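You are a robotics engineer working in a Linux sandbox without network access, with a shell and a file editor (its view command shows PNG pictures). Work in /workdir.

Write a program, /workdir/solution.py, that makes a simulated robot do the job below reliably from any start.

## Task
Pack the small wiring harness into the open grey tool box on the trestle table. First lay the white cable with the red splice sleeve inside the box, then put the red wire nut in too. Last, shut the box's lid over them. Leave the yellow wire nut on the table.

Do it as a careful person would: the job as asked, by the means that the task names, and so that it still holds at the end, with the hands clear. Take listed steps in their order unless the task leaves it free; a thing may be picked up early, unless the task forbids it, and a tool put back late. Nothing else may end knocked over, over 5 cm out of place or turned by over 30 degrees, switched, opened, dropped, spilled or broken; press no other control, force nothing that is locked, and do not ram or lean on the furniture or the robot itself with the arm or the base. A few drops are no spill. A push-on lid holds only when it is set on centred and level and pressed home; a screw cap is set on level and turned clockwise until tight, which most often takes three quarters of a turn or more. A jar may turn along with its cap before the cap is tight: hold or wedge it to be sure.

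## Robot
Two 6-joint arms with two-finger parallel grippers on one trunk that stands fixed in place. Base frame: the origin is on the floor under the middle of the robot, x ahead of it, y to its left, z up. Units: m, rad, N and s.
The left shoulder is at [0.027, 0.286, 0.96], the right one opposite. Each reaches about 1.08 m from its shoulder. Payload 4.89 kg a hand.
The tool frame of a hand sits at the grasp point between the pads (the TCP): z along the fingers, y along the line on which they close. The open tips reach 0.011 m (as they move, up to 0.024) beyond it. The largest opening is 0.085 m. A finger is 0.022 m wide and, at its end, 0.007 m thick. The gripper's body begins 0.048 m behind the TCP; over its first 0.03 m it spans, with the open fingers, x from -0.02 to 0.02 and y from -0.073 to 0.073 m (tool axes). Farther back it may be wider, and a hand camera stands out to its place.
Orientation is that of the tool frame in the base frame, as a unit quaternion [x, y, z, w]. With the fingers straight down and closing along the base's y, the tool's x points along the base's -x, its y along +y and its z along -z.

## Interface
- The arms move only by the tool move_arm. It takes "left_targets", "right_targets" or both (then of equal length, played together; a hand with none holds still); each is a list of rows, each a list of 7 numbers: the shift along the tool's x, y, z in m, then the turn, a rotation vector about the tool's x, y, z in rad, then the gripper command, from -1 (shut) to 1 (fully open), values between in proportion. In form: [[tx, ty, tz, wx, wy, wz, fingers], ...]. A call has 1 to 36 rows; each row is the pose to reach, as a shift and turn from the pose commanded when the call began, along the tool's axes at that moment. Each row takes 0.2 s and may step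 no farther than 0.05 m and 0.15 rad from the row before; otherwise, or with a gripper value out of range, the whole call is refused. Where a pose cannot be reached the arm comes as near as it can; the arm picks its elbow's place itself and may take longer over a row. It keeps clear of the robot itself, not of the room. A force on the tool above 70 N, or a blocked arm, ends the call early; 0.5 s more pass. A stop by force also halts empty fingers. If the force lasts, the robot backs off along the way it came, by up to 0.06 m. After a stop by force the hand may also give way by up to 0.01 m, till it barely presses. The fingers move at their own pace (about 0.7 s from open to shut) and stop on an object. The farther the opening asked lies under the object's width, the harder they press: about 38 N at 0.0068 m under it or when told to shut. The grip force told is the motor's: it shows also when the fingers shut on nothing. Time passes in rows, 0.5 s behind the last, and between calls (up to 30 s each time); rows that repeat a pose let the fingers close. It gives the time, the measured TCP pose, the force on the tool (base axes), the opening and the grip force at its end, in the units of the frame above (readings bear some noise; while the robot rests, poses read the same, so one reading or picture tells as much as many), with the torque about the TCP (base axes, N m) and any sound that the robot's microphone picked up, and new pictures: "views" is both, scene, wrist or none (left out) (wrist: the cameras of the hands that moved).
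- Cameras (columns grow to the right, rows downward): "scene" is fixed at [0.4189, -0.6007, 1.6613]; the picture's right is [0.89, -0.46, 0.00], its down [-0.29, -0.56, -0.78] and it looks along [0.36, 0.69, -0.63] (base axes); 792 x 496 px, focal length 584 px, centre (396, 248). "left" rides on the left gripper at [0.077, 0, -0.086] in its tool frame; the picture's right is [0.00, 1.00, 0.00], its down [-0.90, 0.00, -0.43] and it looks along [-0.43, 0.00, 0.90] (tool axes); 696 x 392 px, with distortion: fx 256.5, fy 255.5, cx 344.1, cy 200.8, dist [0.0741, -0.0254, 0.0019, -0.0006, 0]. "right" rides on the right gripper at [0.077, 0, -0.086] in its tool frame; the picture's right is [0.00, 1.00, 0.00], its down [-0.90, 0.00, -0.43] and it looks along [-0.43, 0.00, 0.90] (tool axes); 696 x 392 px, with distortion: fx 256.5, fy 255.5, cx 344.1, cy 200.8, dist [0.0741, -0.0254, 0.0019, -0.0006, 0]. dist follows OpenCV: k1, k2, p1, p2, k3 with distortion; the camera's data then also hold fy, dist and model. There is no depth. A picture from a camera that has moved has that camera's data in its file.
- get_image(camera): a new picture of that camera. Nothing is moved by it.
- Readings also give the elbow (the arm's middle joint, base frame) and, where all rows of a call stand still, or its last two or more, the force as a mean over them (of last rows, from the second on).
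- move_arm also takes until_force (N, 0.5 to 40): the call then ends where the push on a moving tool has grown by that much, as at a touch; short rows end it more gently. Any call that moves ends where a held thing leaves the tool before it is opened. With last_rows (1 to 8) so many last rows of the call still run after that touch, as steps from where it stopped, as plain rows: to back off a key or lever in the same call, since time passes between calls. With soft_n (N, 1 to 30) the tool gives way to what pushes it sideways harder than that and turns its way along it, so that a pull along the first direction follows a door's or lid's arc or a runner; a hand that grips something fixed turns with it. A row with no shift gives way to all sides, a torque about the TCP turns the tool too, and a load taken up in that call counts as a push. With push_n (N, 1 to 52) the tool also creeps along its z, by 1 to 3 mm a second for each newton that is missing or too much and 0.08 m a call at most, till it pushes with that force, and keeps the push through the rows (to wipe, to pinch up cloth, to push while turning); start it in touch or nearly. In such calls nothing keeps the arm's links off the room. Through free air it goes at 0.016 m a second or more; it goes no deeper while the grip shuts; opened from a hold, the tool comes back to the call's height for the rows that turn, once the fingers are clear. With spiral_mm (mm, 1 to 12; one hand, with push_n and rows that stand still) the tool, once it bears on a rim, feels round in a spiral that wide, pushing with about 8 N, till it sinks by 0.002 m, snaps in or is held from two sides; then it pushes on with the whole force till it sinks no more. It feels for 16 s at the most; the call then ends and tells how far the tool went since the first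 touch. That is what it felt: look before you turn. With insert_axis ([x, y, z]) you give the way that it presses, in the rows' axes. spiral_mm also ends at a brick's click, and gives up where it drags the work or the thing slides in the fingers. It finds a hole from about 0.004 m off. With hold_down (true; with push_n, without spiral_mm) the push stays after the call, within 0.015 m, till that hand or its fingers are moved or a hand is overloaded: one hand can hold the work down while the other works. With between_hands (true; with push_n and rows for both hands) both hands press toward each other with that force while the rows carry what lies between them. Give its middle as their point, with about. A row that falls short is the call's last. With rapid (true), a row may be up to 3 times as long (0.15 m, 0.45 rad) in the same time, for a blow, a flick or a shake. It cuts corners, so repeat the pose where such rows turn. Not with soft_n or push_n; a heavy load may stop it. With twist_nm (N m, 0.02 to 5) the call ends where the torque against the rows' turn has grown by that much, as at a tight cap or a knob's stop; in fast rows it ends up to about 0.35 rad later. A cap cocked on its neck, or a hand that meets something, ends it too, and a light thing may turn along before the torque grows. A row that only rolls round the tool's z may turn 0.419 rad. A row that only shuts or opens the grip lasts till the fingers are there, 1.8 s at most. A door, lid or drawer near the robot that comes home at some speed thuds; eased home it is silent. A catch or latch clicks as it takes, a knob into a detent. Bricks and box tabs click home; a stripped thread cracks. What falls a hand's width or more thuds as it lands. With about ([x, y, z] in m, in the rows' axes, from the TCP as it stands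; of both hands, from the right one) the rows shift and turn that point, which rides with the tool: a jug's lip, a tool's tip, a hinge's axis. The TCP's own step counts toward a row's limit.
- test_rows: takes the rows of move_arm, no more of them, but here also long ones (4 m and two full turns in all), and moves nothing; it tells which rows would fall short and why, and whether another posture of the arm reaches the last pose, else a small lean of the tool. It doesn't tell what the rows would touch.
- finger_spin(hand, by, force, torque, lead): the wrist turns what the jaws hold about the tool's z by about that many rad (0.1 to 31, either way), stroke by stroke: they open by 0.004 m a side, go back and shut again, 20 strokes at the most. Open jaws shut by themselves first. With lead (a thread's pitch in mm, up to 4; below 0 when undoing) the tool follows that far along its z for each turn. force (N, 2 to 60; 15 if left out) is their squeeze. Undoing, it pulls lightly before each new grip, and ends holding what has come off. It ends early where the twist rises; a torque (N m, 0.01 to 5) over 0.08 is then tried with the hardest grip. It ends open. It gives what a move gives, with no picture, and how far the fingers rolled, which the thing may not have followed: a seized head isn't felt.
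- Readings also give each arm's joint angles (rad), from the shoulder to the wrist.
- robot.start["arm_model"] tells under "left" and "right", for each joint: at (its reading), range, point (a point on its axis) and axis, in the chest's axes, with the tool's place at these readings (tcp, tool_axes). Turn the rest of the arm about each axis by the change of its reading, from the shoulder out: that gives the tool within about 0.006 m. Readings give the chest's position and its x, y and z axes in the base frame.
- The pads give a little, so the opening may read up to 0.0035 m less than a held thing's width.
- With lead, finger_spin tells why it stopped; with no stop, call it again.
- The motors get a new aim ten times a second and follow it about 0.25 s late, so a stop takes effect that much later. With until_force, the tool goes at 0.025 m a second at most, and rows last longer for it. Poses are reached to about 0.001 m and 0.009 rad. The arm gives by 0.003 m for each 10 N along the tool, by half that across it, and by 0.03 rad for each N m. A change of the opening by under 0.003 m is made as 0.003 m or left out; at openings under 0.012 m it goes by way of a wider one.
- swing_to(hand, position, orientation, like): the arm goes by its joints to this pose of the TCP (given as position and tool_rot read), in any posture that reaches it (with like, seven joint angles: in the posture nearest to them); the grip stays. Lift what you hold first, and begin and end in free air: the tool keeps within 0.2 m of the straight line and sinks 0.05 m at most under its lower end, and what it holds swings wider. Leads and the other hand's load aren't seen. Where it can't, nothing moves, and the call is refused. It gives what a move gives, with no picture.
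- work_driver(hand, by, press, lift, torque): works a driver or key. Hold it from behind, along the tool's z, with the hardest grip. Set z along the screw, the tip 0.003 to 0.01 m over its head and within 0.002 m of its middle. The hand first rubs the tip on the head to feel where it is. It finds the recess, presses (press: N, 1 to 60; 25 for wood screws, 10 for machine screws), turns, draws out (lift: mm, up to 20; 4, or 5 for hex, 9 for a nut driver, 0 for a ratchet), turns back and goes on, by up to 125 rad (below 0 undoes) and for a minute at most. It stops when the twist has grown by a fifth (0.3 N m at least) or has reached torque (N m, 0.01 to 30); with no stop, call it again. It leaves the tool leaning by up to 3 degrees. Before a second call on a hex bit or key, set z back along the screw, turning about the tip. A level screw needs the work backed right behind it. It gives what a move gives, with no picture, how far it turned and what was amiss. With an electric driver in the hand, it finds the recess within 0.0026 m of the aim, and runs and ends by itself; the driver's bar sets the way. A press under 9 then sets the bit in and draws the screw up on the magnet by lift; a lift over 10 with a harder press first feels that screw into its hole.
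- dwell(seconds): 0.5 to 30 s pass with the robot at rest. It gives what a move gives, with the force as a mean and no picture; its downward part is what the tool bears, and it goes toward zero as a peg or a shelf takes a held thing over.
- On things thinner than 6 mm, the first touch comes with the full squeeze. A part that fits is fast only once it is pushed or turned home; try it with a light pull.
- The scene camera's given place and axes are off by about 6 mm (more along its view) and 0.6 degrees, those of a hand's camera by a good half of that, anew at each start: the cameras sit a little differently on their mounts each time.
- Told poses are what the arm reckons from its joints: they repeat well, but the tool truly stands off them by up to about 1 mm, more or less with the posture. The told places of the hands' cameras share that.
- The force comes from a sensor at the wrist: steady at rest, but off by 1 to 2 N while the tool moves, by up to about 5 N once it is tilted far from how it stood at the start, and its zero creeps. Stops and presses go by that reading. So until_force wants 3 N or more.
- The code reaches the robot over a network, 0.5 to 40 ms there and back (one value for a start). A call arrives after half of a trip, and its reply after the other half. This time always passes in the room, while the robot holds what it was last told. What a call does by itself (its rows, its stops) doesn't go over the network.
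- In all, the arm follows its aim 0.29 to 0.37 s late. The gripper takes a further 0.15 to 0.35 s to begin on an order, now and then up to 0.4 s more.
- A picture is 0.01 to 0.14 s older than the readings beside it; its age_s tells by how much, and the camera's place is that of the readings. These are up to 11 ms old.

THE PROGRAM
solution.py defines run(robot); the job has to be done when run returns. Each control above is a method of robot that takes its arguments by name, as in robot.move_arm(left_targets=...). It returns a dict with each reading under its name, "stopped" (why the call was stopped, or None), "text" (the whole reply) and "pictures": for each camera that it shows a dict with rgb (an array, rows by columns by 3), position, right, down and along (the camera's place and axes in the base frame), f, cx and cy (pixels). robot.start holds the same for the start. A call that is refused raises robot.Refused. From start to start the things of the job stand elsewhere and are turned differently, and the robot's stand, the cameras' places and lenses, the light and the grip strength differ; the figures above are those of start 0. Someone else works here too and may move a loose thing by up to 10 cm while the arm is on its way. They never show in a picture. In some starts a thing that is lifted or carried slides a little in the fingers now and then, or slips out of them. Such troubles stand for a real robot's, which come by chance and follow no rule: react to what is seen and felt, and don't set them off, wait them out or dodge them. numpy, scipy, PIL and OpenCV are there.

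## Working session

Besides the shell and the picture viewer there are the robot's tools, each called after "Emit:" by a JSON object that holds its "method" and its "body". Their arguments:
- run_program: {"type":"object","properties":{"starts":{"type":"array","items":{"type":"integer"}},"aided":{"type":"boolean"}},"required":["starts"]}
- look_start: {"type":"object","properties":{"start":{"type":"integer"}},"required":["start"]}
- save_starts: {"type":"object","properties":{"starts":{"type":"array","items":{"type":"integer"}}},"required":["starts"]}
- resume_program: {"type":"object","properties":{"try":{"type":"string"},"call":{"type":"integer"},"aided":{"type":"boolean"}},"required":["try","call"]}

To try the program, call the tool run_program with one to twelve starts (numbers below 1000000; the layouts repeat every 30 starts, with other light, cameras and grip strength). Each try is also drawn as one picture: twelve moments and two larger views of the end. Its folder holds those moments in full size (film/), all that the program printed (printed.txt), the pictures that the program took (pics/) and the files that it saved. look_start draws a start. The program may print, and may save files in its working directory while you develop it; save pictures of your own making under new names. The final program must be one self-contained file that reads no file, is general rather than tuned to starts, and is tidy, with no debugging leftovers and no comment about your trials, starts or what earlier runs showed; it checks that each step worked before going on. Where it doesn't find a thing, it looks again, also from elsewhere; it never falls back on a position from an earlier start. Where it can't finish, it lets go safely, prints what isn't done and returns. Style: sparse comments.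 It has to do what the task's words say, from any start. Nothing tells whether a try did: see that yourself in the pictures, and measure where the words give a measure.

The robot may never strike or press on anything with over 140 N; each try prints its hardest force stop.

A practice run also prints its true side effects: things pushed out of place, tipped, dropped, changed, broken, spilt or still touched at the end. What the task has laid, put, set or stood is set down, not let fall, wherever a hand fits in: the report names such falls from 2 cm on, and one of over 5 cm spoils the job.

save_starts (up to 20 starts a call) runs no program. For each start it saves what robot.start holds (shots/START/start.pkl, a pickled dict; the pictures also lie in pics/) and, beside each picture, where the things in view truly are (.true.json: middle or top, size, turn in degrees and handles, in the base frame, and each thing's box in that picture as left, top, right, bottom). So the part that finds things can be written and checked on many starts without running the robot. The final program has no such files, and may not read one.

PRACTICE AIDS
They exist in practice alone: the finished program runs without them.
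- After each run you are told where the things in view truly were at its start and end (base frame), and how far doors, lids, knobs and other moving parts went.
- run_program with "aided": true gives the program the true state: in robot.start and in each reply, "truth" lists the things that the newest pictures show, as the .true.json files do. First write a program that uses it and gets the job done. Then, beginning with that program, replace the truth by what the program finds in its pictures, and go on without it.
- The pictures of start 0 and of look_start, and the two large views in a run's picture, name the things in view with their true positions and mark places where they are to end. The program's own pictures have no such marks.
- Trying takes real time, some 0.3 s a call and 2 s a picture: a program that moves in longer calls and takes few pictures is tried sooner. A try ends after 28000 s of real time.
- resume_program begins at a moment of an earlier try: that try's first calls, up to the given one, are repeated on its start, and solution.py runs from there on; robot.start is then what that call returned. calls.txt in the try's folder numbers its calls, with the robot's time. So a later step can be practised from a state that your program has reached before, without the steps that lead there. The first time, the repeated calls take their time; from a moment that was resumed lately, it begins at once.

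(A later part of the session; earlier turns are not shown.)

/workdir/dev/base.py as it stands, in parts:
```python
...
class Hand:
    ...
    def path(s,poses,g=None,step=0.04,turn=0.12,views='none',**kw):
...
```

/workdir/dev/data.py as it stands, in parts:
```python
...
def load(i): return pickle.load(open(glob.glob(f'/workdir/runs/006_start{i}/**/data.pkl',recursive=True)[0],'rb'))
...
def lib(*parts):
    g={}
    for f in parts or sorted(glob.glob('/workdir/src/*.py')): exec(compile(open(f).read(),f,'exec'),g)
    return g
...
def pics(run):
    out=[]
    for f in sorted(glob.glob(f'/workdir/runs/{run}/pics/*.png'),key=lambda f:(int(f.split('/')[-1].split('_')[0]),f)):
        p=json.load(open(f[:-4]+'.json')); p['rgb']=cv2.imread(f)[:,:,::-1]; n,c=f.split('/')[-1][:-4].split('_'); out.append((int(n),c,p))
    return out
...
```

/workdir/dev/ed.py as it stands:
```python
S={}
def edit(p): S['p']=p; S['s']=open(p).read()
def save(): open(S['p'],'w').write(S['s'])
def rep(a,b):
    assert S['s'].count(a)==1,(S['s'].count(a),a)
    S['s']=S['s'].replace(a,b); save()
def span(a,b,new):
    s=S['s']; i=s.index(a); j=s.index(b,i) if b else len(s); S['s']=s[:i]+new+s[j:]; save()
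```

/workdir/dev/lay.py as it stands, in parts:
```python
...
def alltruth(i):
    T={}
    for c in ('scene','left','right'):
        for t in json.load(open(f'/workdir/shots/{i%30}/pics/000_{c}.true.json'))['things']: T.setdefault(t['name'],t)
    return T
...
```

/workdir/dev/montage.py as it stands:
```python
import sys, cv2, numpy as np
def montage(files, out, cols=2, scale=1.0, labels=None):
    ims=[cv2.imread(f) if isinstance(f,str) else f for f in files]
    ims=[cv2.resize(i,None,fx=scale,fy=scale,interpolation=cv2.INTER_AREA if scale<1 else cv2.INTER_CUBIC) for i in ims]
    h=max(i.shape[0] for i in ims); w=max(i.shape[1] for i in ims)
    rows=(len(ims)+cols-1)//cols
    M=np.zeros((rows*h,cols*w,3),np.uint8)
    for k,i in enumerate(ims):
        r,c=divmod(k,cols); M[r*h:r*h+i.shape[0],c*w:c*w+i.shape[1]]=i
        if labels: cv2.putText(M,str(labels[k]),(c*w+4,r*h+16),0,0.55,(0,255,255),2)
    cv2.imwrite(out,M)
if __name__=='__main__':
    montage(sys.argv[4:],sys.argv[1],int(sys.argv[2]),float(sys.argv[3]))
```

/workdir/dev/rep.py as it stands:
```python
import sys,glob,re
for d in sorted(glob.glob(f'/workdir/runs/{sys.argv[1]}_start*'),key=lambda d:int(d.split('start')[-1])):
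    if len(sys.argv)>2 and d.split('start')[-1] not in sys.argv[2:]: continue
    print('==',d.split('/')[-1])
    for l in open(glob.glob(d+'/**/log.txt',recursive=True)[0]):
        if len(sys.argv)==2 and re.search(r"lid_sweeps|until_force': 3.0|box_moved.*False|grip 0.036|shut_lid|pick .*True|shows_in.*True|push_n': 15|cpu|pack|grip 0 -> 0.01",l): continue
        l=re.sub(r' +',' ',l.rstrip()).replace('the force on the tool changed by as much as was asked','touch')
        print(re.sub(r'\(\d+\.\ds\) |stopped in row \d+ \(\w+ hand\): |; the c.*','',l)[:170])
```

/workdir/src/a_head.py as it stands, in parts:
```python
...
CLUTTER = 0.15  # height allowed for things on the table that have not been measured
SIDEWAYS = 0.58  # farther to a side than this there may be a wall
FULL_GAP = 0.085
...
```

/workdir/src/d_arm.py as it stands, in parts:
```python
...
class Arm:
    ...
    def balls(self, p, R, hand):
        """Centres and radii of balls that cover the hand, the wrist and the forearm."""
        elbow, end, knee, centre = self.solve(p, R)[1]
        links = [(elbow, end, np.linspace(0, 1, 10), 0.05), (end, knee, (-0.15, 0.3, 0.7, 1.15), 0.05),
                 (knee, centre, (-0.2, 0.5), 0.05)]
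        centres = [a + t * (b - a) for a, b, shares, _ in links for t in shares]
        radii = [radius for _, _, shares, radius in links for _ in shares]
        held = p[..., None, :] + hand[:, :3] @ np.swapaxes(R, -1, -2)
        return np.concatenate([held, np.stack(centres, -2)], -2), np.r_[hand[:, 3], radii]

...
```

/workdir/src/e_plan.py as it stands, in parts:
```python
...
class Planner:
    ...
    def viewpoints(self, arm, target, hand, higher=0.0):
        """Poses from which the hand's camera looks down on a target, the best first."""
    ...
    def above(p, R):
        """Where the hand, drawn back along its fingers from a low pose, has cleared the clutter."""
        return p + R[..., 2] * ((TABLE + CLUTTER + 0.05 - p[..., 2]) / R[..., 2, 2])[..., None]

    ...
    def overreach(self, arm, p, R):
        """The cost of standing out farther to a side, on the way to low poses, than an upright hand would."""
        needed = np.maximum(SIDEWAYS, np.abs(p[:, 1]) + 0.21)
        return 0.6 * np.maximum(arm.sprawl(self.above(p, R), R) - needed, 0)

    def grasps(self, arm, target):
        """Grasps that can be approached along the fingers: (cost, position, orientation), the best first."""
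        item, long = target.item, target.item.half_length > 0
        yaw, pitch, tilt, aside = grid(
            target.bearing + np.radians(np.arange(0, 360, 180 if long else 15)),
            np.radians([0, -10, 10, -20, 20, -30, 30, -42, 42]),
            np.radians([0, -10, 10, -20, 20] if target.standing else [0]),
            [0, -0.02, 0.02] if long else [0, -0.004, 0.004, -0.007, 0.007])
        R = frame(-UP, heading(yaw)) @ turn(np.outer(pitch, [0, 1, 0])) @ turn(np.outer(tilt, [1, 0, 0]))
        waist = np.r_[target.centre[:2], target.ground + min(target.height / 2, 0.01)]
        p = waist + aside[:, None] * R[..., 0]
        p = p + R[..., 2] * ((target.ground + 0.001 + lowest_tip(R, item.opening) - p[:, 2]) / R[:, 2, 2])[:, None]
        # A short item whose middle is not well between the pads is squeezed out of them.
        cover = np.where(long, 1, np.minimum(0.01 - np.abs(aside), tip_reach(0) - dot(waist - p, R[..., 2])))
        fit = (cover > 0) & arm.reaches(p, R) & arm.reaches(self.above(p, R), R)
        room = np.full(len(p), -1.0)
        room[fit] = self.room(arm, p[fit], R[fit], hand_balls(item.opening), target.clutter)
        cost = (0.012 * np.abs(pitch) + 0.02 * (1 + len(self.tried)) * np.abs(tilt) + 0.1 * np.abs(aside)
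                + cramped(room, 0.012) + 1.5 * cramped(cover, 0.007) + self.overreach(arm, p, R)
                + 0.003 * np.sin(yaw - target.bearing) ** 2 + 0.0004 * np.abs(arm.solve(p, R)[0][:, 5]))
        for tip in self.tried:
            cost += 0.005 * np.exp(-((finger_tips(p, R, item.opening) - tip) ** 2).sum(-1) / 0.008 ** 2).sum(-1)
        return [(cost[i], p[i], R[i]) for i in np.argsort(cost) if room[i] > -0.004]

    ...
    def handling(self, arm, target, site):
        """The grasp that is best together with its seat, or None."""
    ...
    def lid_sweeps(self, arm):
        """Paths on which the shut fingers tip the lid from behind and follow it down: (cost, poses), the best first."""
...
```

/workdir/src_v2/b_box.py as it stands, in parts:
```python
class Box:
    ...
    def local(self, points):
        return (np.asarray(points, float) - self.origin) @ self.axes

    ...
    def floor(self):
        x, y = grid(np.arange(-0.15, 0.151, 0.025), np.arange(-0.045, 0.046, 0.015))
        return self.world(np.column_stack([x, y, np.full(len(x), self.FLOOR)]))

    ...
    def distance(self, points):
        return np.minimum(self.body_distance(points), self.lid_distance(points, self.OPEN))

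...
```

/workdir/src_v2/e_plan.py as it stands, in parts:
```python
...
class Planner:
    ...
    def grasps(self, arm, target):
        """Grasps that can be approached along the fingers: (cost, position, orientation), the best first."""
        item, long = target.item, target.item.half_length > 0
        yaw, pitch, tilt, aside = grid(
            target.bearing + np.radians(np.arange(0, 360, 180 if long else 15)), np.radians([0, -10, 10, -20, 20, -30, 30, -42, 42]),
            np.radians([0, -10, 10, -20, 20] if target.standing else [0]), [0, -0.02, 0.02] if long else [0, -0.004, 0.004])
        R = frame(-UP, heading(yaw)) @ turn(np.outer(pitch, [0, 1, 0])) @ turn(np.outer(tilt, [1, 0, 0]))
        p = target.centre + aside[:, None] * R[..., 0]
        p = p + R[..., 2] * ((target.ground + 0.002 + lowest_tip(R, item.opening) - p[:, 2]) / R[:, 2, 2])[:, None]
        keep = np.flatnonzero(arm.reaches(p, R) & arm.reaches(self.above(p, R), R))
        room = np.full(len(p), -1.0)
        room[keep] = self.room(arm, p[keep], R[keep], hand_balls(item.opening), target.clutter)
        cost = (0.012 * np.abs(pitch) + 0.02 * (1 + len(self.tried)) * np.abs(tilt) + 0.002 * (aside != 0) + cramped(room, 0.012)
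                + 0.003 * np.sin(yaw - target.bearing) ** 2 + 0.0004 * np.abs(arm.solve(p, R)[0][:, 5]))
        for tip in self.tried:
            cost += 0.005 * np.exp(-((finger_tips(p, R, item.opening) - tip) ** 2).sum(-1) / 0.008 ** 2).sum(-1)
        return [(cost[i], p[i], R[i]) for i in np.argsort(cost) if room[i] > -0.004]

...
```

```bash
cd /workdir && python3 dev/brief.py 022; python3 dev/rep.py 022 180 | cut -c1-200 | sed -n 12,50p;  python3 dev/rep.py 022 191 206 | cut -c1-200
```

```text
022_start180 box[3, 4] L C l- r2 g12 set | L N l- r15 g16 set | click shut 
022_start191 box[2, 3] L C l1 GONE@67 L L C l1 g12 set | L N l21 g0 L N l44 r- TOUCH4@213 L N l58 r- TOUCH4@254 TOUCH6@256 RAKE L N l40 r- g15 set | click shut 
022_start197 box[2, 3] L C l11 GONE@61 L L C l12 g12 set | L N l22 g16 set | click shut 
022_start198 box[-1, -3] L C l3 g12 set | L N l10 g24 SLIP@134z0.98 thud nogo L N l4 g16 set | click shut 
022_start203 box[-4, 6] L C l2 g12 set | L N l10 g16 set | click shut 
022_start206 box[-4, 2] L C l2 g12 SLIP@73z0.97 thud nogo L L C l1 g12 set | L N l28 r- GONE@169 L L N l26 r- GONE@216 L N l28 r- g15 set | click shut 
[ 98.6] grip 0.036 -> 0.0361 [ 0.842 -0.0465 0.8025]
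[ 101.8] set_down True local [-0.05 0. 0.03] z [ 0. 0. -1.] y [-0.56 0.83 0. ] cost 2.2
[ 101.8] pack the cable [-0.0507 -0.0012 0.026 ]
[ 110.9] look_at [0.6763 0.2785 0.782 ] 0 left 1351
[ 124.9] measure the red wire nut [0.671 0.2726 0.7808] r 1.00 yaw 97 ground 0.775 miss 0.4 pts 7041 ERR [-0. -0.4 -7.2]
[ 124.9] handling left none
[ 124.9] handling right [0.6697 0.271 0.8023] z [ 0.21 0.27 -0.94] y [-0.79 0.61 0. ] cost 15.3
[ 154.4] shows_in True
[ 159.2] shows_in True
[ 161.6] grip 0 -> 0.016 [0.6694 0.2708 0.8025]
[ 164.9] pick True right gap 0.016
[ 172.3] box_moved False [ 0.8921 -0.0431] 4.4 err [-1.909 0.8742] 1.4
[ 186.0] grip 0.036 -> 0.0364 [ 0.9651 -0.0229 0.8058]
[ 189.4] set_down True local [0.073 0.0145 0.0326] z [ 0.32 0.11 -0.94] y [-0.33 0.94 0. ] cost 4.4
[ 189.4] pack the red wire nut [0.0794 0.0148 0.026 ]
[ 189.4] lid_sweeps left 229 cost 0.0023 [-0.1046 -0.0568 0.2431] z [ 0. -0. -1.] y [ 1. -0. 0.]
[ 189.4] lid_sweeps right 34 cost 0.0069 [-0.05 -0.0609 0.2439] z [ 0.44 0.35 -0.83] y [ 0.84 -0.49 0.24]
[ 201.6] box_moved False [ 0.8921 -0.0431] 4.4 err [-1.909 0.8742] 1.4
[ 227.6] . left {'until_force': 3.0} [ 0.7931 -0.1079 0.986 ] F [ 0.9 -0.5 1.6] gap 0.0 touch; the []
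[ 227.6] lid_height 0.0052
[ 229.9] . left {'push_n': 15.0} [ 0.7939 -0.1099 0.98 ] F [-6.3 1.9 13.1] gap 0.0 None []
[ 229.9] !! heard: click
[ 233.8] . left {'until_force': 3.0} [ 0.7957 -0.1095 0.9802] F [ 0.6 -0.6 1.9] gap 0.0 touch; the []
[ 233.8] lid_height -0.0006
[ 235.5] shut_lid (4.0s)
[ 241.3] cpu 35.2
== 022_start191
[ 19.2] find_box [ 0.6917 -0.1469] 269.8 err [1.6697 3.0556] -0.2
[ 38.2] look_at [0.7067 0.1585 0.782 ] 0 left 2352
[ 51.7] measure the cable [0.6961 0.1663 0.7825] r 1.00 yaw 75 ground 0.775 miss 0.5 pts 45 ERR [0.1 0.3 2.5]
[ 51.7] handling left [0.6961 0.1663 0.8 ] z [ 0. 0. -1.] y [ 0.97 -0.26 0. ] cost 1.8
[ 62.8] shows_in True
[ 67.6] shows_in False
[ 70.7] pick False left gap 0.0364
[ 73.0] look_at [0.6961 0.1663 0.7825] 0 left 2383
[ 75.3] look_at [0.7766 0.1941 0.782 ] 0 left 1743
[ 88.2] measure the cable [0.7759 0.1924 0.7824] r 1.00 yaw 77 ground 0.775 miss 0.5 pts 1200 ERR [-0.1 0.4 2.4]
[ 88.2] handling left [0.7759 0.1924 0.8 ] z [ 0. 0. -1.] y [-0.98 0.22 0. ] cost 1.7
[ 97.8] shows_in True
[ 102.7] shows_in True
[ 105.0] grip 0 -> 0.012 [0.7762 0.1926 0.7993]
[ 108.0] pick True left gap 0.012
[ 110.8] box_moved False [ 0.6917 -0.1469] 269.8 err [1.6697 3.0556] -0.2
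[ 124.0] grip 0.036 -> 0.036 [ 0.6923 -0.0725 0.8029]
[ 127.1] set_down True local [-0.075 -0. 0.03 ] z [ 0. 0. -1.] y [-0.86 0.5 0. ] cost 1.1
[ 127.1] pack the cable [-0.0734 -0.0004 0.026 ]
[ 131.4] look_at [0.9374 0.1183 0.782 ] 0 left 407
[ 147.2] measure the red wire nut [0.942 0.1194 0.7821] r 1.00 yaw 69 ground 0.775 miss 0.6 pts 3258 ERR [-0. -0.6 -5.9]
[ 147.2] handling left [0.9458 0.1224 0.8055] z [ 0.15 -0.19 -0.97] y [ 0.13 0.98 -0.17] cost 21.8
[ 161.8] shows_in True
[ 166.7] shows_in True
[ 168.8] grip 0 -> 0.0 [0.9458 0.1222 0.8056]
[ 171.2] grip 0.036 -> 0.036 [0.9458 0.1223 0.8057]
[ 174.3] pick False left gap 0.036
[ 179.0] look_at [0.942 0.1194 0.7821] 0 left 400
[ 194.8] measure the red wire nut [0.9122 0.126 0.7825] r 1.00 yaw 156 ground 0.775 miss 0.6 pts 3078 ERR [-0.8 0. -5.5]
[ 194.8] handling left [0.9015 0.1347 0.8023] z [ 0.26 -0.22 -0.94] y [0.63 0.77 0. ] cost 44.1
[ 194.8] handling right none
[ 209.6] shows_in True
[ 213.3] . left {'until_force': 4.0} [0.899 0.1371 0.8127] F [0.1 0.3 1.4] gap 0.0364 touch
[ 216.4] pick False left gap 0.0364
[ 222.7] look_at [0.9122 0.126 0.7825] 0 left 513
[ 237.5] measure the red wire nut [0.9129 0.1259 0.7824] r 1.00 yaw 170 ground 0.775 miss 1.0 pts 3441 ERR [-0.1 -0.1 -5.6]
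[ 237.5] handling left [0.9115 0.1309 0.804 ] z [ 0.16 -0.07 -0.98] y [ 0.89 -0.41 0.17] cost 58.4
[ 237.5] handling right none
[ 237.5] rakes left 49 [0.9151 0.1255 0.8038] [0.8599 0.1351 0.8038] z [ 0.57 -0.1 -0.82] y [ 0.52 -0.73 0.44]
[ 254.5] . left {'until_force': 4.0} [0.9082 0.1264 0.8308] F [0.5 0.2 1.9] gap 0.0 touch
[ 256.6] . left {'until_force': 6.0} [0.9078 0.1266 0.8258] F [ 0.5 -0.2 2. ] gap 0.0 touch
[ 264.4] rake True
[ 274.4] look_at [0.9129 0.1259 0.7824] 0 left 513
[ 291.2] measure the red wire nut [0.9124 0.1267 0.7826] r 1.00 yaw 160 ground 0.775 miss 0.5 pts 3333 ERR [-0.6 0.7 -5.4]
[ 291.2] handling left [0.9037 0.1327 0.8023] z [ 0.28 -0.19 -0.94] y [0.57 0.82 0. ] cost 40.6
[ 291.2] handling right none
[ 311.9] grip 0 -> 0.0148 [0.9044 0.1332 0.8028]
[ 315.2] pick True left gap 0.0148
[ 319.9] box_moved False [ 0.6917 -0.1469] 269.8 err [1.6697 3.0556] -0.2
[ 333.8] grip 0.036 -> 0.0364 [ 0.7041 -0.1871 0.8051]
[ 337.0] set_down True local [0.0398 0.0123 0.0323] z [ 0.09 -0.33 -0.94] y [0.97 0.25 0. ] cost 2.9
[ 337.0] pack the red wire nut [0.0526 0.015 0.026 ]
[ 337.0] lid_sweeps left 0
[ 337.0] lid_sweeps right 50 cost -0.0027 [ 0. -0.0609 0.2439] z [ 0.36 0.11 -0.93] y [ 0. -0.99 -0.12]
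[ 351.5] box_moved False [ 0.6917 -0.1469] 269.8 err [1.6697 3.0556] -0.2
[ 377.4] . right {'until_force': 3.0} [ 0.6302 -0.1483 0.9844] F [0.9 0.2 1.9] gap 0.0 touch; the []
[ 377.4] lid_height 0.0059
[ 379.7] . right {'push_n': 15.0} [ 0.6297 -0.1482 0.9787] F [-6.4 -0.1 15.4] gap 0.0 None []
[ 379.7] !! heard: click
[ 383.4] . right {'until_force': 3.0} [ 0.6307 -0.1485 0.9786] F [0. 0.5 0.4] gap 0.0 touch; the []
[ 383.4] lid_height 0.0001
[ 385.0] shut_lid (3.0s)
[ 392.5] cpu 42.3
== 022_start206
[ 19.3] find_box [ 0.7145 -0.2382] 277.4 err [-3.5289 1.8455] 0.4
[ 38.4] look_at [0.7291 0.2269 0.782 ] 0 left 2307
[ 50.1] measure the cable [0.7338 0.2183 0.7831] r 1.00 yaw 51 ground 0.775 miss 0.5 pts 144 ERR [-0.2 1.3 3.1]
[ 50.1] handling left [0.7338 0.2183 0.8 ] z [ 0. 0. -1.] y [-0.78 0.63 0. ] cost 2.4
[ 60.9] shows_in True
[ 65.6] shows_in True
[ 67.9] grip 0 -> 0.0121 [0.7339 0.2184 0.8005]
[ 71.0] pick True left gap 0.0121
[ 73.1] . left {} [0.7189 0.0161 0.9747] F [-0.1 0. -0.1] gap 0.0 the held thing left the tool
[ 73.1] !! heard: thud
[ 73.1] go FAILED left 196 [0.7189 0.0161 0.9747] [ 0.7048 -0.1638 0.975 ]
[ 75.5] look_at [0.7189 0.0161 0.775 ] 0 left 1864
[ 77.7] look_at [0.7265 0.0863 0.782 ] 0 left 2152
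[ 91.9] measure the cable [0.7255 0.0822 0.7828] r 1.00 yaw 52 ground 0.775 miss 0.4 pts 162 ERR [-0.5 1.2 2.8]
[ 91.9] handling left [0.7255 0.0822 0.8 ] z [ 0. 0. -1.] y [-0.79 0.61 0. ] cost 1.8
[ 105.5] shows_in True
[ 110.2] shows_in True
[ 112.5] grip 0 -> 0.0121 [0.7257 0.0825 0.8006]
[ 115.6] pick True left gap 0.0121
[ 118.4] box_moved False [ 0.7145 -0.2382] 277.4 err [-3.5289 1.8455] 0.4
[ 129.1] . left {'until_force': 4.0} [ 0.7051 -0.1638 0.8061] F [ 0. -0.1 1.1] gap 0.0121 touch
[ 131.4] grip 0.036 -> 0.036 [ 0.7051 -0.1638 0.8062]
[ 134.4] set_down True local [-0.075 0. 0.03 ] z [ 0. 0. -1.] y [-0.92 0.38 0. ] cost 1.3
[ 134.4] pack the cable [-0.0783 0.002 0.026 ]
[ 140.0] look_at [1.0021 0.0905 0.782 ] 0 left 353
[ 156.9] measure the red wire nut [1.0007 0.0926 0.7828] r 1.00 yaw 168 ground 0.775 miss 0.4 pts 4695 ERR [-0.3 0.6 -5.2]
[ 156.9] handling left [0.9989 0.0935 0.8023] z [ 0.31 -0.15 -0.94] y [0.45 0.89 0. ] cost 28.8
[ 156.9] handling right none
[ 169.6] shows_in False
[ 172.3] pick False left gap 0.0363
[ 178.3] look_at [1.0007 0.0926 0.7828] 0 left 357
[ 180.6] look_at [1.0164 0.0253 0.782 ] 0 left 220
[ 197.4] measure the red wire nut [1.0176 0.0236 0.7828] r 1.00 yaw 176 ground 0.775 miss 0.4 pts 7767 ERR [-0.4 1.6 -5.2]
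[ 197.4] handling left [1.014 0.0274 0.8057] z [ 0.48 -0.21 -0.85] y [ 0.16 0.98 -0.15] cost 26.9
[ 197.4] handling right none
[ 211.4] shows_in True
[ 216.5] shows_in False
[ 219.8] pick False left gap 0.0369
[ 225.6] look_at [1.0176 0.0236 0.7828] 0 left 215
[ 241.6] measure the red wire nut [1.0174 0.0234 0.7829] r 1.00 yaw 145 ground 0.775 miss 0.3 pts 7257 ERR [-0.6 1.4 -5.1]
[ 241.6] handling left [1.0138 0.0272 0.8057] z [ 0.48 -0.21 -0.85] y [ 0.16 0.97 -0.15] cost 28.6
[ 241.6] handling right none
[ 262.0] grip 0 -> 0.0149 [1.0143 0.0271 0.8064]
[ 265.3] pick True left gap 0.0149
[ 270.3] box_moved False [ 0.7145 -0.2382] 277.4 err [-3.5289 1.8455] 0.4
[ 282.3] . left {'until_force': 4.0} [ 0.7271 -0.3323 0.8113] F [0.2 0.2 0.4] gap 0.0149 touch
[ 284.3] grip 0.036 -> 0.0363 [ 0.7271 -0.3322 0.8113]
[ 287.6] set_down True local [0.0958 0.0001 0.0341] z [ 0.02 -0.51 -0.86] y [ 1. 0.04 -0. ] cost 4.6
[ 287.6] pack the red wire nut [ 0.1066 -0.0011 0.026 ]
[ 287.6] lid_sweeps left 2 cost 0.0209 [-0.15 -0.0609 0.2439] z [ 0.56 -0.31 -0.77] y [-0.25 -0.95 0.2 ]
[ 287.6] lid_sweeps right 16 cost -0.0018 [ 0. -0.0609 0.2439] z [ 0.36 0.09 -0.93] y [ 0.26 -0.97 0.01]
[ 301.8] box_moved False [ 0.7145 -0.2382] 277.4 err [-3.5289 1.8455] 0.4
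[ 322.0] !! heard: click
[ 328.4] . right {'until_force': 3.0} [ 0.6536 -0.245 0.9778] F [ 0.1 -0.2 1.8] gap 0.0 touch; the []
[ 328.4] lid_height -0.0008
[ 330.7] . right {'push_n': 15.0} [ 0.6536 -0.245 0.9777] F [-1.6 -0.5 14.1] gap 0.0 None []
[ 334.5] . right {'until_force': 3.0} [ 0.6537 -0.2447 0.9776] F [ 0.2 -0.1 0.9] gap 0.0 touch; the []
[ 334.5] lid_height -0.001
[ 336.2] shut_lid (3.2s)
[ 342.7] cpu 31.6
```

```bash
cd /workdir && python3 - <<'E'
import sys; sys.path.insert(0,'dev')
from ed import *
edit('src/e_plan.py')
rep("[0, -0.004, 0.004, -0.007, 0.007])","[0, -0.004, 0.004])")
E
cd dev; python3 - <<'E'
from data import *
g=lib(); np.set_printoptions(precision=3,suppress=True,linewidth=220)
class Rb: start=pickle.load(open('/workdir/shots/0/start.pkl','rb'))
arm=g['Arm'](Rb,'right'); hb=g['hand_balls'](0.036); pl=g['Planner']()
y=np.array([-0.79,0.61,0]); z=np.array([0.21,0.27,-0.94]); R=g['frame'](z,np.cross(y,z)); p=np.array([0.6697,0.271,0.8023])
for box in (g['Box'](0.8921,-0.0431,np.radians(4.4)),g['Box'](0.889,-0.047,np.radians(4))):
  for s in (0,0.25,0.5,1):
    c,r=arm.balls(p+s*(pl.above(p,R)-p),R,hb); d=box.distance(c)-r; i=np.argsort(d)[:3]; print(s,len(hb),i,d[i],box.local(c[i[0]]))
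print([ (n,c,np.array(q['position']).round(2)) for n,c,q in pics('022_start180')][18:])
E
ls ../runs/022_start180/film; sed -n 38,66p ../runs/022_start180/calls.txt
```

```text
0 35 [45 44 46] [0.006 0.007 0.025] [-0.243  0.089  0.221]
0.25 35 [44 34 45] [0.028 0.03  0.03 ] [-0.266  0.094  0.265]
0.5 35 [32 33 31] [0.03  0.033 0.036] [-0.264  0.258  0.297]
1 35 [19 21 27] [0.011 0.023 0.032] [-0.221  0.231  0.271]
0 35 [45 44 46] [0.003 0.003 0.022] [-0.241  0.091  0.221]
0.25 35 [44 45 34] [0.024 0.027 0.029] [-0.263  0.095  0.265]
0.5 35 [32 33 31] [0.03  0.032 0.037] [-0.262  0.259  0.297]
1 35 [19 21 27] [0.012 0.023 0.031] [-0.219  0.233  0.271]
[(53, 'right', array([ 0.78, -0.09,  1.06])), (57, 'left', array([0.67, 0.28, 1.08])), (59, 'left', array([0.71, 0.28, 1.08])), (61, 'left', array([0.67, 0.32, 1.08])), (63, 'left', array([0.63, 0.28, 1.08])), (66, 'left', array([0.68, 0.24, 1.08])), (69, 'left', array([0.68, 0.28, 1.08])), (75, 'right', array([0.6 , 0.18, 0.91])), (78, 'right', array([0.61, 0.19, 0.86])), (83, 'right', array([ 0.81, -0.08,  1.03])), (84, 'scene', array([ 0.25, -0.84,  1.81])), (90, 'right', array([ 0.81, -0.08,  1.03])), (94, 'left', array([0.77, 0.27, 1.24])), (95, 'scene', array([ 0.25, -0.84,  1.81]))]
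00_0s.png
01_20s.png
02_38s.png
03_59s.png
04_75s.png
05_86s.png
06_102s.png
07_118s.png
08_154s.png
09_184s.png
10_202s.png
11_241s.png
38 101.8 s move_arm
39 101.8 s get_image
40 107.0 s move_arm
41 110.9 s move_arm
42 110.9 s get_image
43 112.7 s move_arm
44 112.7 s get_image
45 114.5 s move_arm
46 114.5 s get_image
47 116.3 s move_arm
48 116.3 s get_image
49 118.1 s move_arm
50 118.1 s get_image
51 124.9 s move_arm
52 125.0 s get_image
53 142.5 s move_arm
54 148.4 s move_arm
55 154.4 s move_arm
56 154.4 s get_image
57 156.9 s move_arm
58 159.2 s move_arm
59 159.2 s get_image
60 161.6 s move_arm
61 164.9 s move_arm
62 172.3 s move_arm
63 172.3 s get_image
64 172.4 s get_image
65 181.4 s move_arm
66 183.7 s move_arm
```

View /workdir/runs/022_start180/film.png

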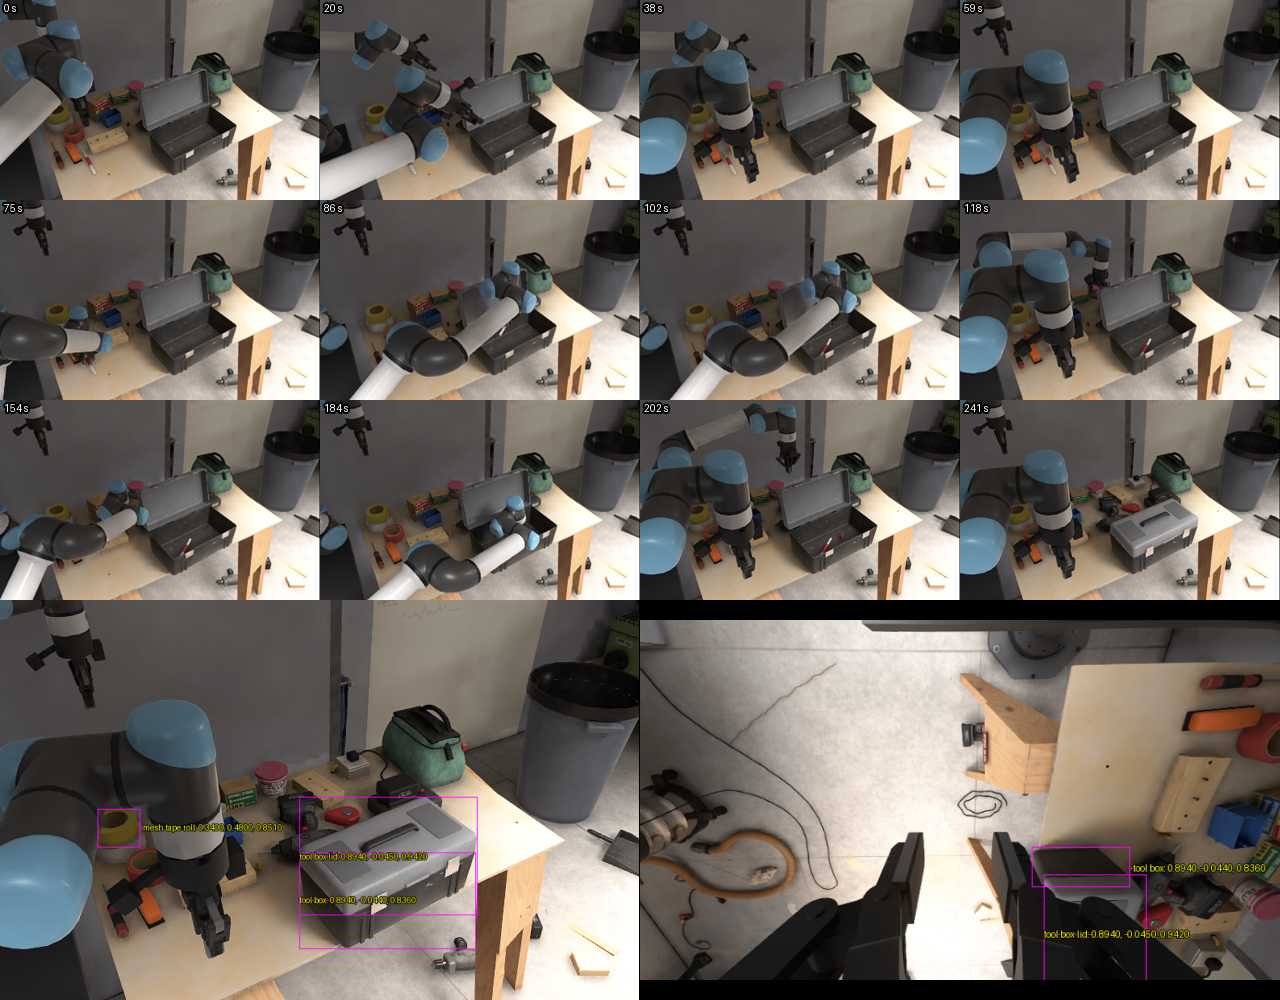

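```bash
cd /workdir && python3 - <<'E'
import sys; sys.path.insert(0,'dev')
from ed import *
edit('src/d_arm.py')
span("        links = [(elbow, end, np.linspace","        held = p[","""        links = [(elbow, end, np.linspace(0, 1, 10)), (end, knee, (-0.15, 0.3, 0.7, 1.15)), (knee, centre, (-0.2, 0.5))]
        centres = [a + t * (b - a) for a, b, shares in links for t in shares]
""")
rep("np.r_[hand[:, 3], radii]","np.r_[hand[:, 3], np.full(len(centres), 0.06)]")
edit('src/a_head.py')
rep("SIDEWAYS = 0.58 ","SIDEWAYS = 0.59 ")
edit('src/e_plan.py')
rep("np.abs(p[:, 1]) + 0.21)","np.abs(p[:, 1]) + 0.22)")
E
./build.sh; cat dev/t_mc.py; cat > dev/t_all.py <<'E'
from data import *
from lay import alltruth
np.set_printoptions(precision=3,suppress=True,linewidth=220)
old=lib(*sorted(glob.glob('/workdir/src_v2/*.py'))); new=lib()
class T: pass
for i in map(int,sys.argv[1:]):
    class Rb: start=pickle.load(open(f'/workdir/shots/{i}/start.pkl','rb'))
    tr=alltruth(i); b=tr['tool box']; out=f'{i:2d}'
    for g in (old,new):
        pl=g['Planner'](); pl.box=box=g['Box'](*b['centre'][:2],np.radians(b['yaw'])); arms=[g['Arm'](Rb,n) for n in ('left','right')]
        out+=' || lid '+'/'.join(str(len(pl.lid_sweeps(a))) for a in arms)
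        for item,name in ((g['Cable'],'sleeved cable splice'),(g['Nut'],'wire nut')):
            t=T(); t.item=item; t.centre=np.r_[tr[name]['centre'][:2],0.782]; t.bearing=np.radians(tr[name]['yaw']); t.axis=g['heading'](t.bearing); t.ground=.775; t.clutter=np.zeros((0,3))
            t.standing=item is g['Nut']; t.height=0.026 if t.standing else 0.015
            hs=[]
            for a in arms:
                if all(h.cost>0.025 for h in hs): hs+=filter(None,[pl.handling(a,t,(box.floor(),np.zeros((0,3))))])
            h=min(hs,key=lambda h:h.cost) if hs else None
            out+=f' {name[:4]} vp{len(pl.viewpoints(arms[0],t.centre,g["hand_balls"](0.085)))} '+(f'{h.arm.name[0]}{h.cost*1000:.0f}' if h else 'NONE')
    print(out,flush=True)
E
cd dev; (python3 t_all.py $(seq 0 14) > /tmp/h1.txt 2>&1 &  python3 t_all.py $(seq 15 29) > /tmp/h2.txt 2>&1; wait); cat /tmp/h1.txt /tmp/h2.txt
```

```text
1316 solution.py
from data import *
import time
from fake import Fake
g=lib(); np.set_printoptions(precision=2,suppress=True,linewidth=200)
seed=int(sys.argv[1]); rng=np.random.default_rng(seed); U=rng.uniform
R=Fake(1)
def mk(n):
    try: return g['Arm'](R,n)
    except TypeError: return g['Arm'](R,n,[])
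def layout():
    k=rng.random()
    if k<0.75:
        b=[U(0.66,0.755),U(-0.36,-0.04),(90 if k<0.6 else -90)+U(-11,11)]
        c=[U(0.62,0.8),min(b[1]+U(0.31,0.56),0.5)]; n=[U(0.82,1.05),min(b[1]+U(0.27,0.67),0.45)]
    else:
        b=[U(0.84,0.92),U(-0.08,0.08),(0 if k<0.9 else 180)+U(-11,11)]
        c=[U(0.38,0.5),b[1]+U(-0.08,0.17)]; n=[U(0.48,0.72),b[1]+U(0.17,0.34)]
    if rng.random()<0.25: c=list(np.array(c)+0.1*g['heading'](U(0,6.3))[:2])
    return b,c+[U(0,180)],n+[0]
bad=0
for i in range(int(sys.argv[2])):
    b,c,n=layout(); P=g['Planner'](); P.box=g['Box'](b[0],b[1],np.radians(b[2]))
    if P.box.distance(np.array([[*c[:2],0.79]]))[0]<0.09 or P.box.distance(np.array([[*n[:2],0.79]]))[0]<0.06: continue
    arms=[mk('left'),mk('right')]; s=''; taken=np.zeros((0,3)); ok=True
    for q,item in ((c,g['Cable']),(n,g['Nut'])):
        t=g['Target'].__new__(g['Target']); t.item=item; t.centre=np.r_[q[:2],0.782]; t.ground=0.775; t.axis=g['heading'](np.radians(q[2])); t.clutter=np.zeros((0,3))
        if not any(P.viewpoints(a,t.centre,g['hand_balls'](0.085)) for a in arms): s+='| NOVIEW '; ok=False
        for arm in arms:
            H=P.handling(arm,t,taken)
            if H: break
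        if not H: s+=f'| {item.name} NONE grasps {[len(P.grasps(a,t)) for a in arms]}'; ok=False; continue
        p,Rr=H[1]; hand=H[2]; S=[q[1:] for q in P.seats(arm,t,(p,Rr),hand,taken)]
        room=1000*P.room(arm,S[0][0][None],S[0][1][None],hand,taken)[0]
        s+=f'| {arm.name[0]} c{H[0]*1000:.0f} room {room:.0f} '
        arm.p,arm.R=P.above(p,Rr),Rr
        if not any(P.route(arm,(P.above(*q[:2]),q[1]),hand) for q in S[:3]): s+='NOROUTE '; ok=False
        taken=item.line(S[0][2],S[0][3])+[0,0,0.015]
    L=[len(P.lid_sweeps(a)) for a in arms]; s+=f'| lid {L}'; ok&=sum(L)>0
    print('ok ' if ok else 'BAD',np.array(b),np.array(c),np.array(n[:2]),s,flush=True)
 0 || lid 229/66 slee vp3261 r3 wire vp1404 r11 || lid 229/66 slee vp3265 r3 wire vp1408 r15
 1 || lid 6/40 slee vp1674 l2 wire vp452 l6 || lid 6/40 slee vp1673 l2 wire vp451 l7
 2 || lid 579/2078 slee vp1826 l22 wire vp268 l22 || lid 579/2078 slee vp1820 l28 wire vp261 l25
 3 || lid 0/14 slee vp2048 l3 wire vp1248 l2 || lid 0/14 slee vp2045 l3 wire vp1244 l2
 4 || lid 0/4 slee vp1737 l2 wire vp1005 l2 || lid 0/4 slee vp1734 l2 wire vp1002 l2
 5 || lid 0/18 slee vp2280 l2 wire vp1214 l2 || lid 0/18 slee vp2278 l2 wire vp1213 l2
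 6 || lid 0/50 slee vp1765 l2 wire vp500 l4 || lid 0/50 slee vp1763 l2 wire vp498 l4
 7 || lid 0/50 slee vp1966 l2 wire vp571 l6 || lid 0/50 slee vp1963 l2 wire vp569 l7
 8 || lid 1008/1953 slee vp1734 l7 wire vp1085 l7 || lid 1008/1953 slee vp1733 l13 wire vp1069 l11
 9 || lid 964/2066 slee vp1974 l10 wire vp1383 l9 || lid 964/2066 slee vp1962 l14 wire vp1367 l12
10 || lid 6/40 slee vp1305 l3 wire vp943 l3 || lid 6/40 slee vp1315 l3 wire vp942 l3
11 || lid 0/50 slee vp2373 l2 wire vp414 l6 || lid 0/50 slee vp2371 l2 wire vp413 l6
12 || lid 0/50 slee vp1913 l2 wire vp500 l6 || lid 0/50 slee vp1911 l2 wire vp498 l6
13 || lid 724/2082 slee vp1937 l15 wire vp934 l15 || lid 724/2082 slee vp1931 l22 wire vp912 l20
14 || lid 1338/1816 slee vp1085 l14 wire vp1004 l13 || lid 1338/1816 slee vp1075 l22 wire vp964 l16
15 || lid 0/14 slee vp1788 l2 wire vp369 l6 || lid 0/14 slee vp1784 l2 wire vp368 l7
16 || lid 6/40 slee vp2522 l1 wire vp439 l4 || lid 6/40 slee vp2523 l1 wire vp437 l4
17 || lid 390/2058 slee vp2398 l12 wire vp618 l13 || lid 390/2058 slee vp2397 l20 wire vp611 l22
18 || lid 0/14 slee vp2087 l4 wire vp1207 l4 || lid 0/14 slee vp2084 l4 wire vp1204 l4
19 || lid 1301/2042 slee vp1905 l13 wire vp1396 l10 || lid 1301/2042 slee vp1908 l13 wire vp1363 l11
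20 || lid 2/309 slee vp3362 l3 wire vp2559 l3 || lid 2/309 slee vp3360 l3 wire vp2561 l3
21 || lid 452/76 slee vp2954 r2 wire vp2295 r2 || lid 452/76 slee vp2953 r2 wire vp2300 r2
22 || lid 0/50 slee vp2274 l2 wire vp496 l6 || lid 0/50 slee vp2273 l2 wire vp495 l7
23 || lid 0/12 slee vp1778 l3 wire vp321 l7 || lid 0/12 slee vp1776 l3 wire vp320 l8
24 || lid 0/150 slee vp2177 l5 wire vp743 l7 || lid 0/150 slee vp2175 l5 wire vp739 l7
25 || lid 995/1774 slee vp1084 l14 wire vp290 l16 || lid 995/1774 slee vp1074 l14 wire vp283 l21
26 || lid 2/16 slee vp2290 l2 wire vp358 l6 || lid 2/16 slee vp2289 l2 wire vp357 l7
27 || lid 276/2069 slee vp2366 l14 wire vp541 l18 || lid 276/2069 slee vp2363 l24 wire vp539 l30
28 || lid 1363/2046 slee vp1890 l11 wire vp685 l10 || lid 1363/2046 slee vp1875 l12 wire vp668 l13
29 || lid 6/38 slee vp1202 l2 wire vp293 l6 || lid 6/38 slee vp1207 l2 wire vp292 l6
```

```bash
cd /workdir && python3 - <<'E'
import sys; sys.path.insert(0,'dev')
from ed import *
edit('src/d_arm.py')
span("        links = [(elbow, end, np.linspace","        held = p[","""        links = [(elbow, end, 0, 1, 10), (end, knee, -0.15, 1.15, 7), (knee, centre, -0.2, 0.5, 3)]
        centres = [a + t * (b - a) for a, b, *shares in links for t in np.linspace(*shares)]
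""")
rep("np.full(len(centres), 0.06)]","np.full(len(centres), 0.052)]")
edit('src/a_head.py')
rep("SIDEWAYS = 0.59 ","SIDEWAYS = 0.582")
rep("SIDEWAYS = 0.582","SIDEWAYS = 0.58 ")
edit('src/e_plan.py')
rep("np.abs(p[:, 1]) + 0.22)","np.abs(p[:, 1]) + 0.21)")
E
./build.sh; grep -n SIDEWAYS src/a_head.py; cd dev; (python3 t_all.py 0 2 8 9 13 14 > /tmp/h1.txt 2>&1 &  python3 t_all.py 17 19 25 27 28 29 > /tmp/h2.txt 2>&1; wait); cat /tmp/h1.txt /tmp/h2.txt
```

```text
1316 solution.py
13:SIDEWAYS = 0.58  # farther to a side than this there may be a wall
 0 || lid 229/66 slee vp3261 r3 wire vp1404 r11 || lid 229/66 slee vp3257 r3 wire vp1381 r14
 2 || lid 579/2078 slee vp1826 l22 wire vp268 l22 || lid 579/2078 slee vp1807 l25 wire vp267 l22
 8 || lid 1008/1953 slee vp1734 l7 wire vp1085 l7 || lid 1008/1953 slee vp1704 l8 wire vp1074 l9
 9 || lid 964/2066 slee vp1974 l10 wire vp1383 l9 || lid 964/2066 slee vp1967 l12 wire vp1377 l10
13 || lid 724/2082 slee vp1937 l15 wire vp934 l15 || lid 724/2082 slee vp1880 l16 wire vp925 l18
14 || lid 1338/1816 slee vp1085 l14 wire vp1004 l13 || lid 1338/1816 slee vp1076 l14 wire vp953 l13
17 || lid 390/2058 slee vp2398 l12 wire vp618 l13 || lid 390/2058 slee vp2389 l14 wire vp614 l15
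19 || lid 1301/2042 slee vp1905 l13 wire vp1396 l10 || lid 1301/2042 slee vp1890 l13 wire vp1389 l11
25 || lid 995/1774 slee vp1084 l14 wire vp290 l16 || lid 995/1774 slee vp1078 l14 wire vp274 l19
27 || lid 276/2069 slee vp2366 l14 wire vp541 l18 || lid 276/2069 slee vp2362 l17 wire vp537 l21
28 || lid 1363/2046 slee vp1890 l11 wire vp685 l10 || lid 1363/2046 slee vp1852 l12 wire vp680 l12
29 || lid 6/38 slee vp1202 l2 wire vp293 l6 || lid 6/38 slee vp1195 l2 wire vp293 l6
```

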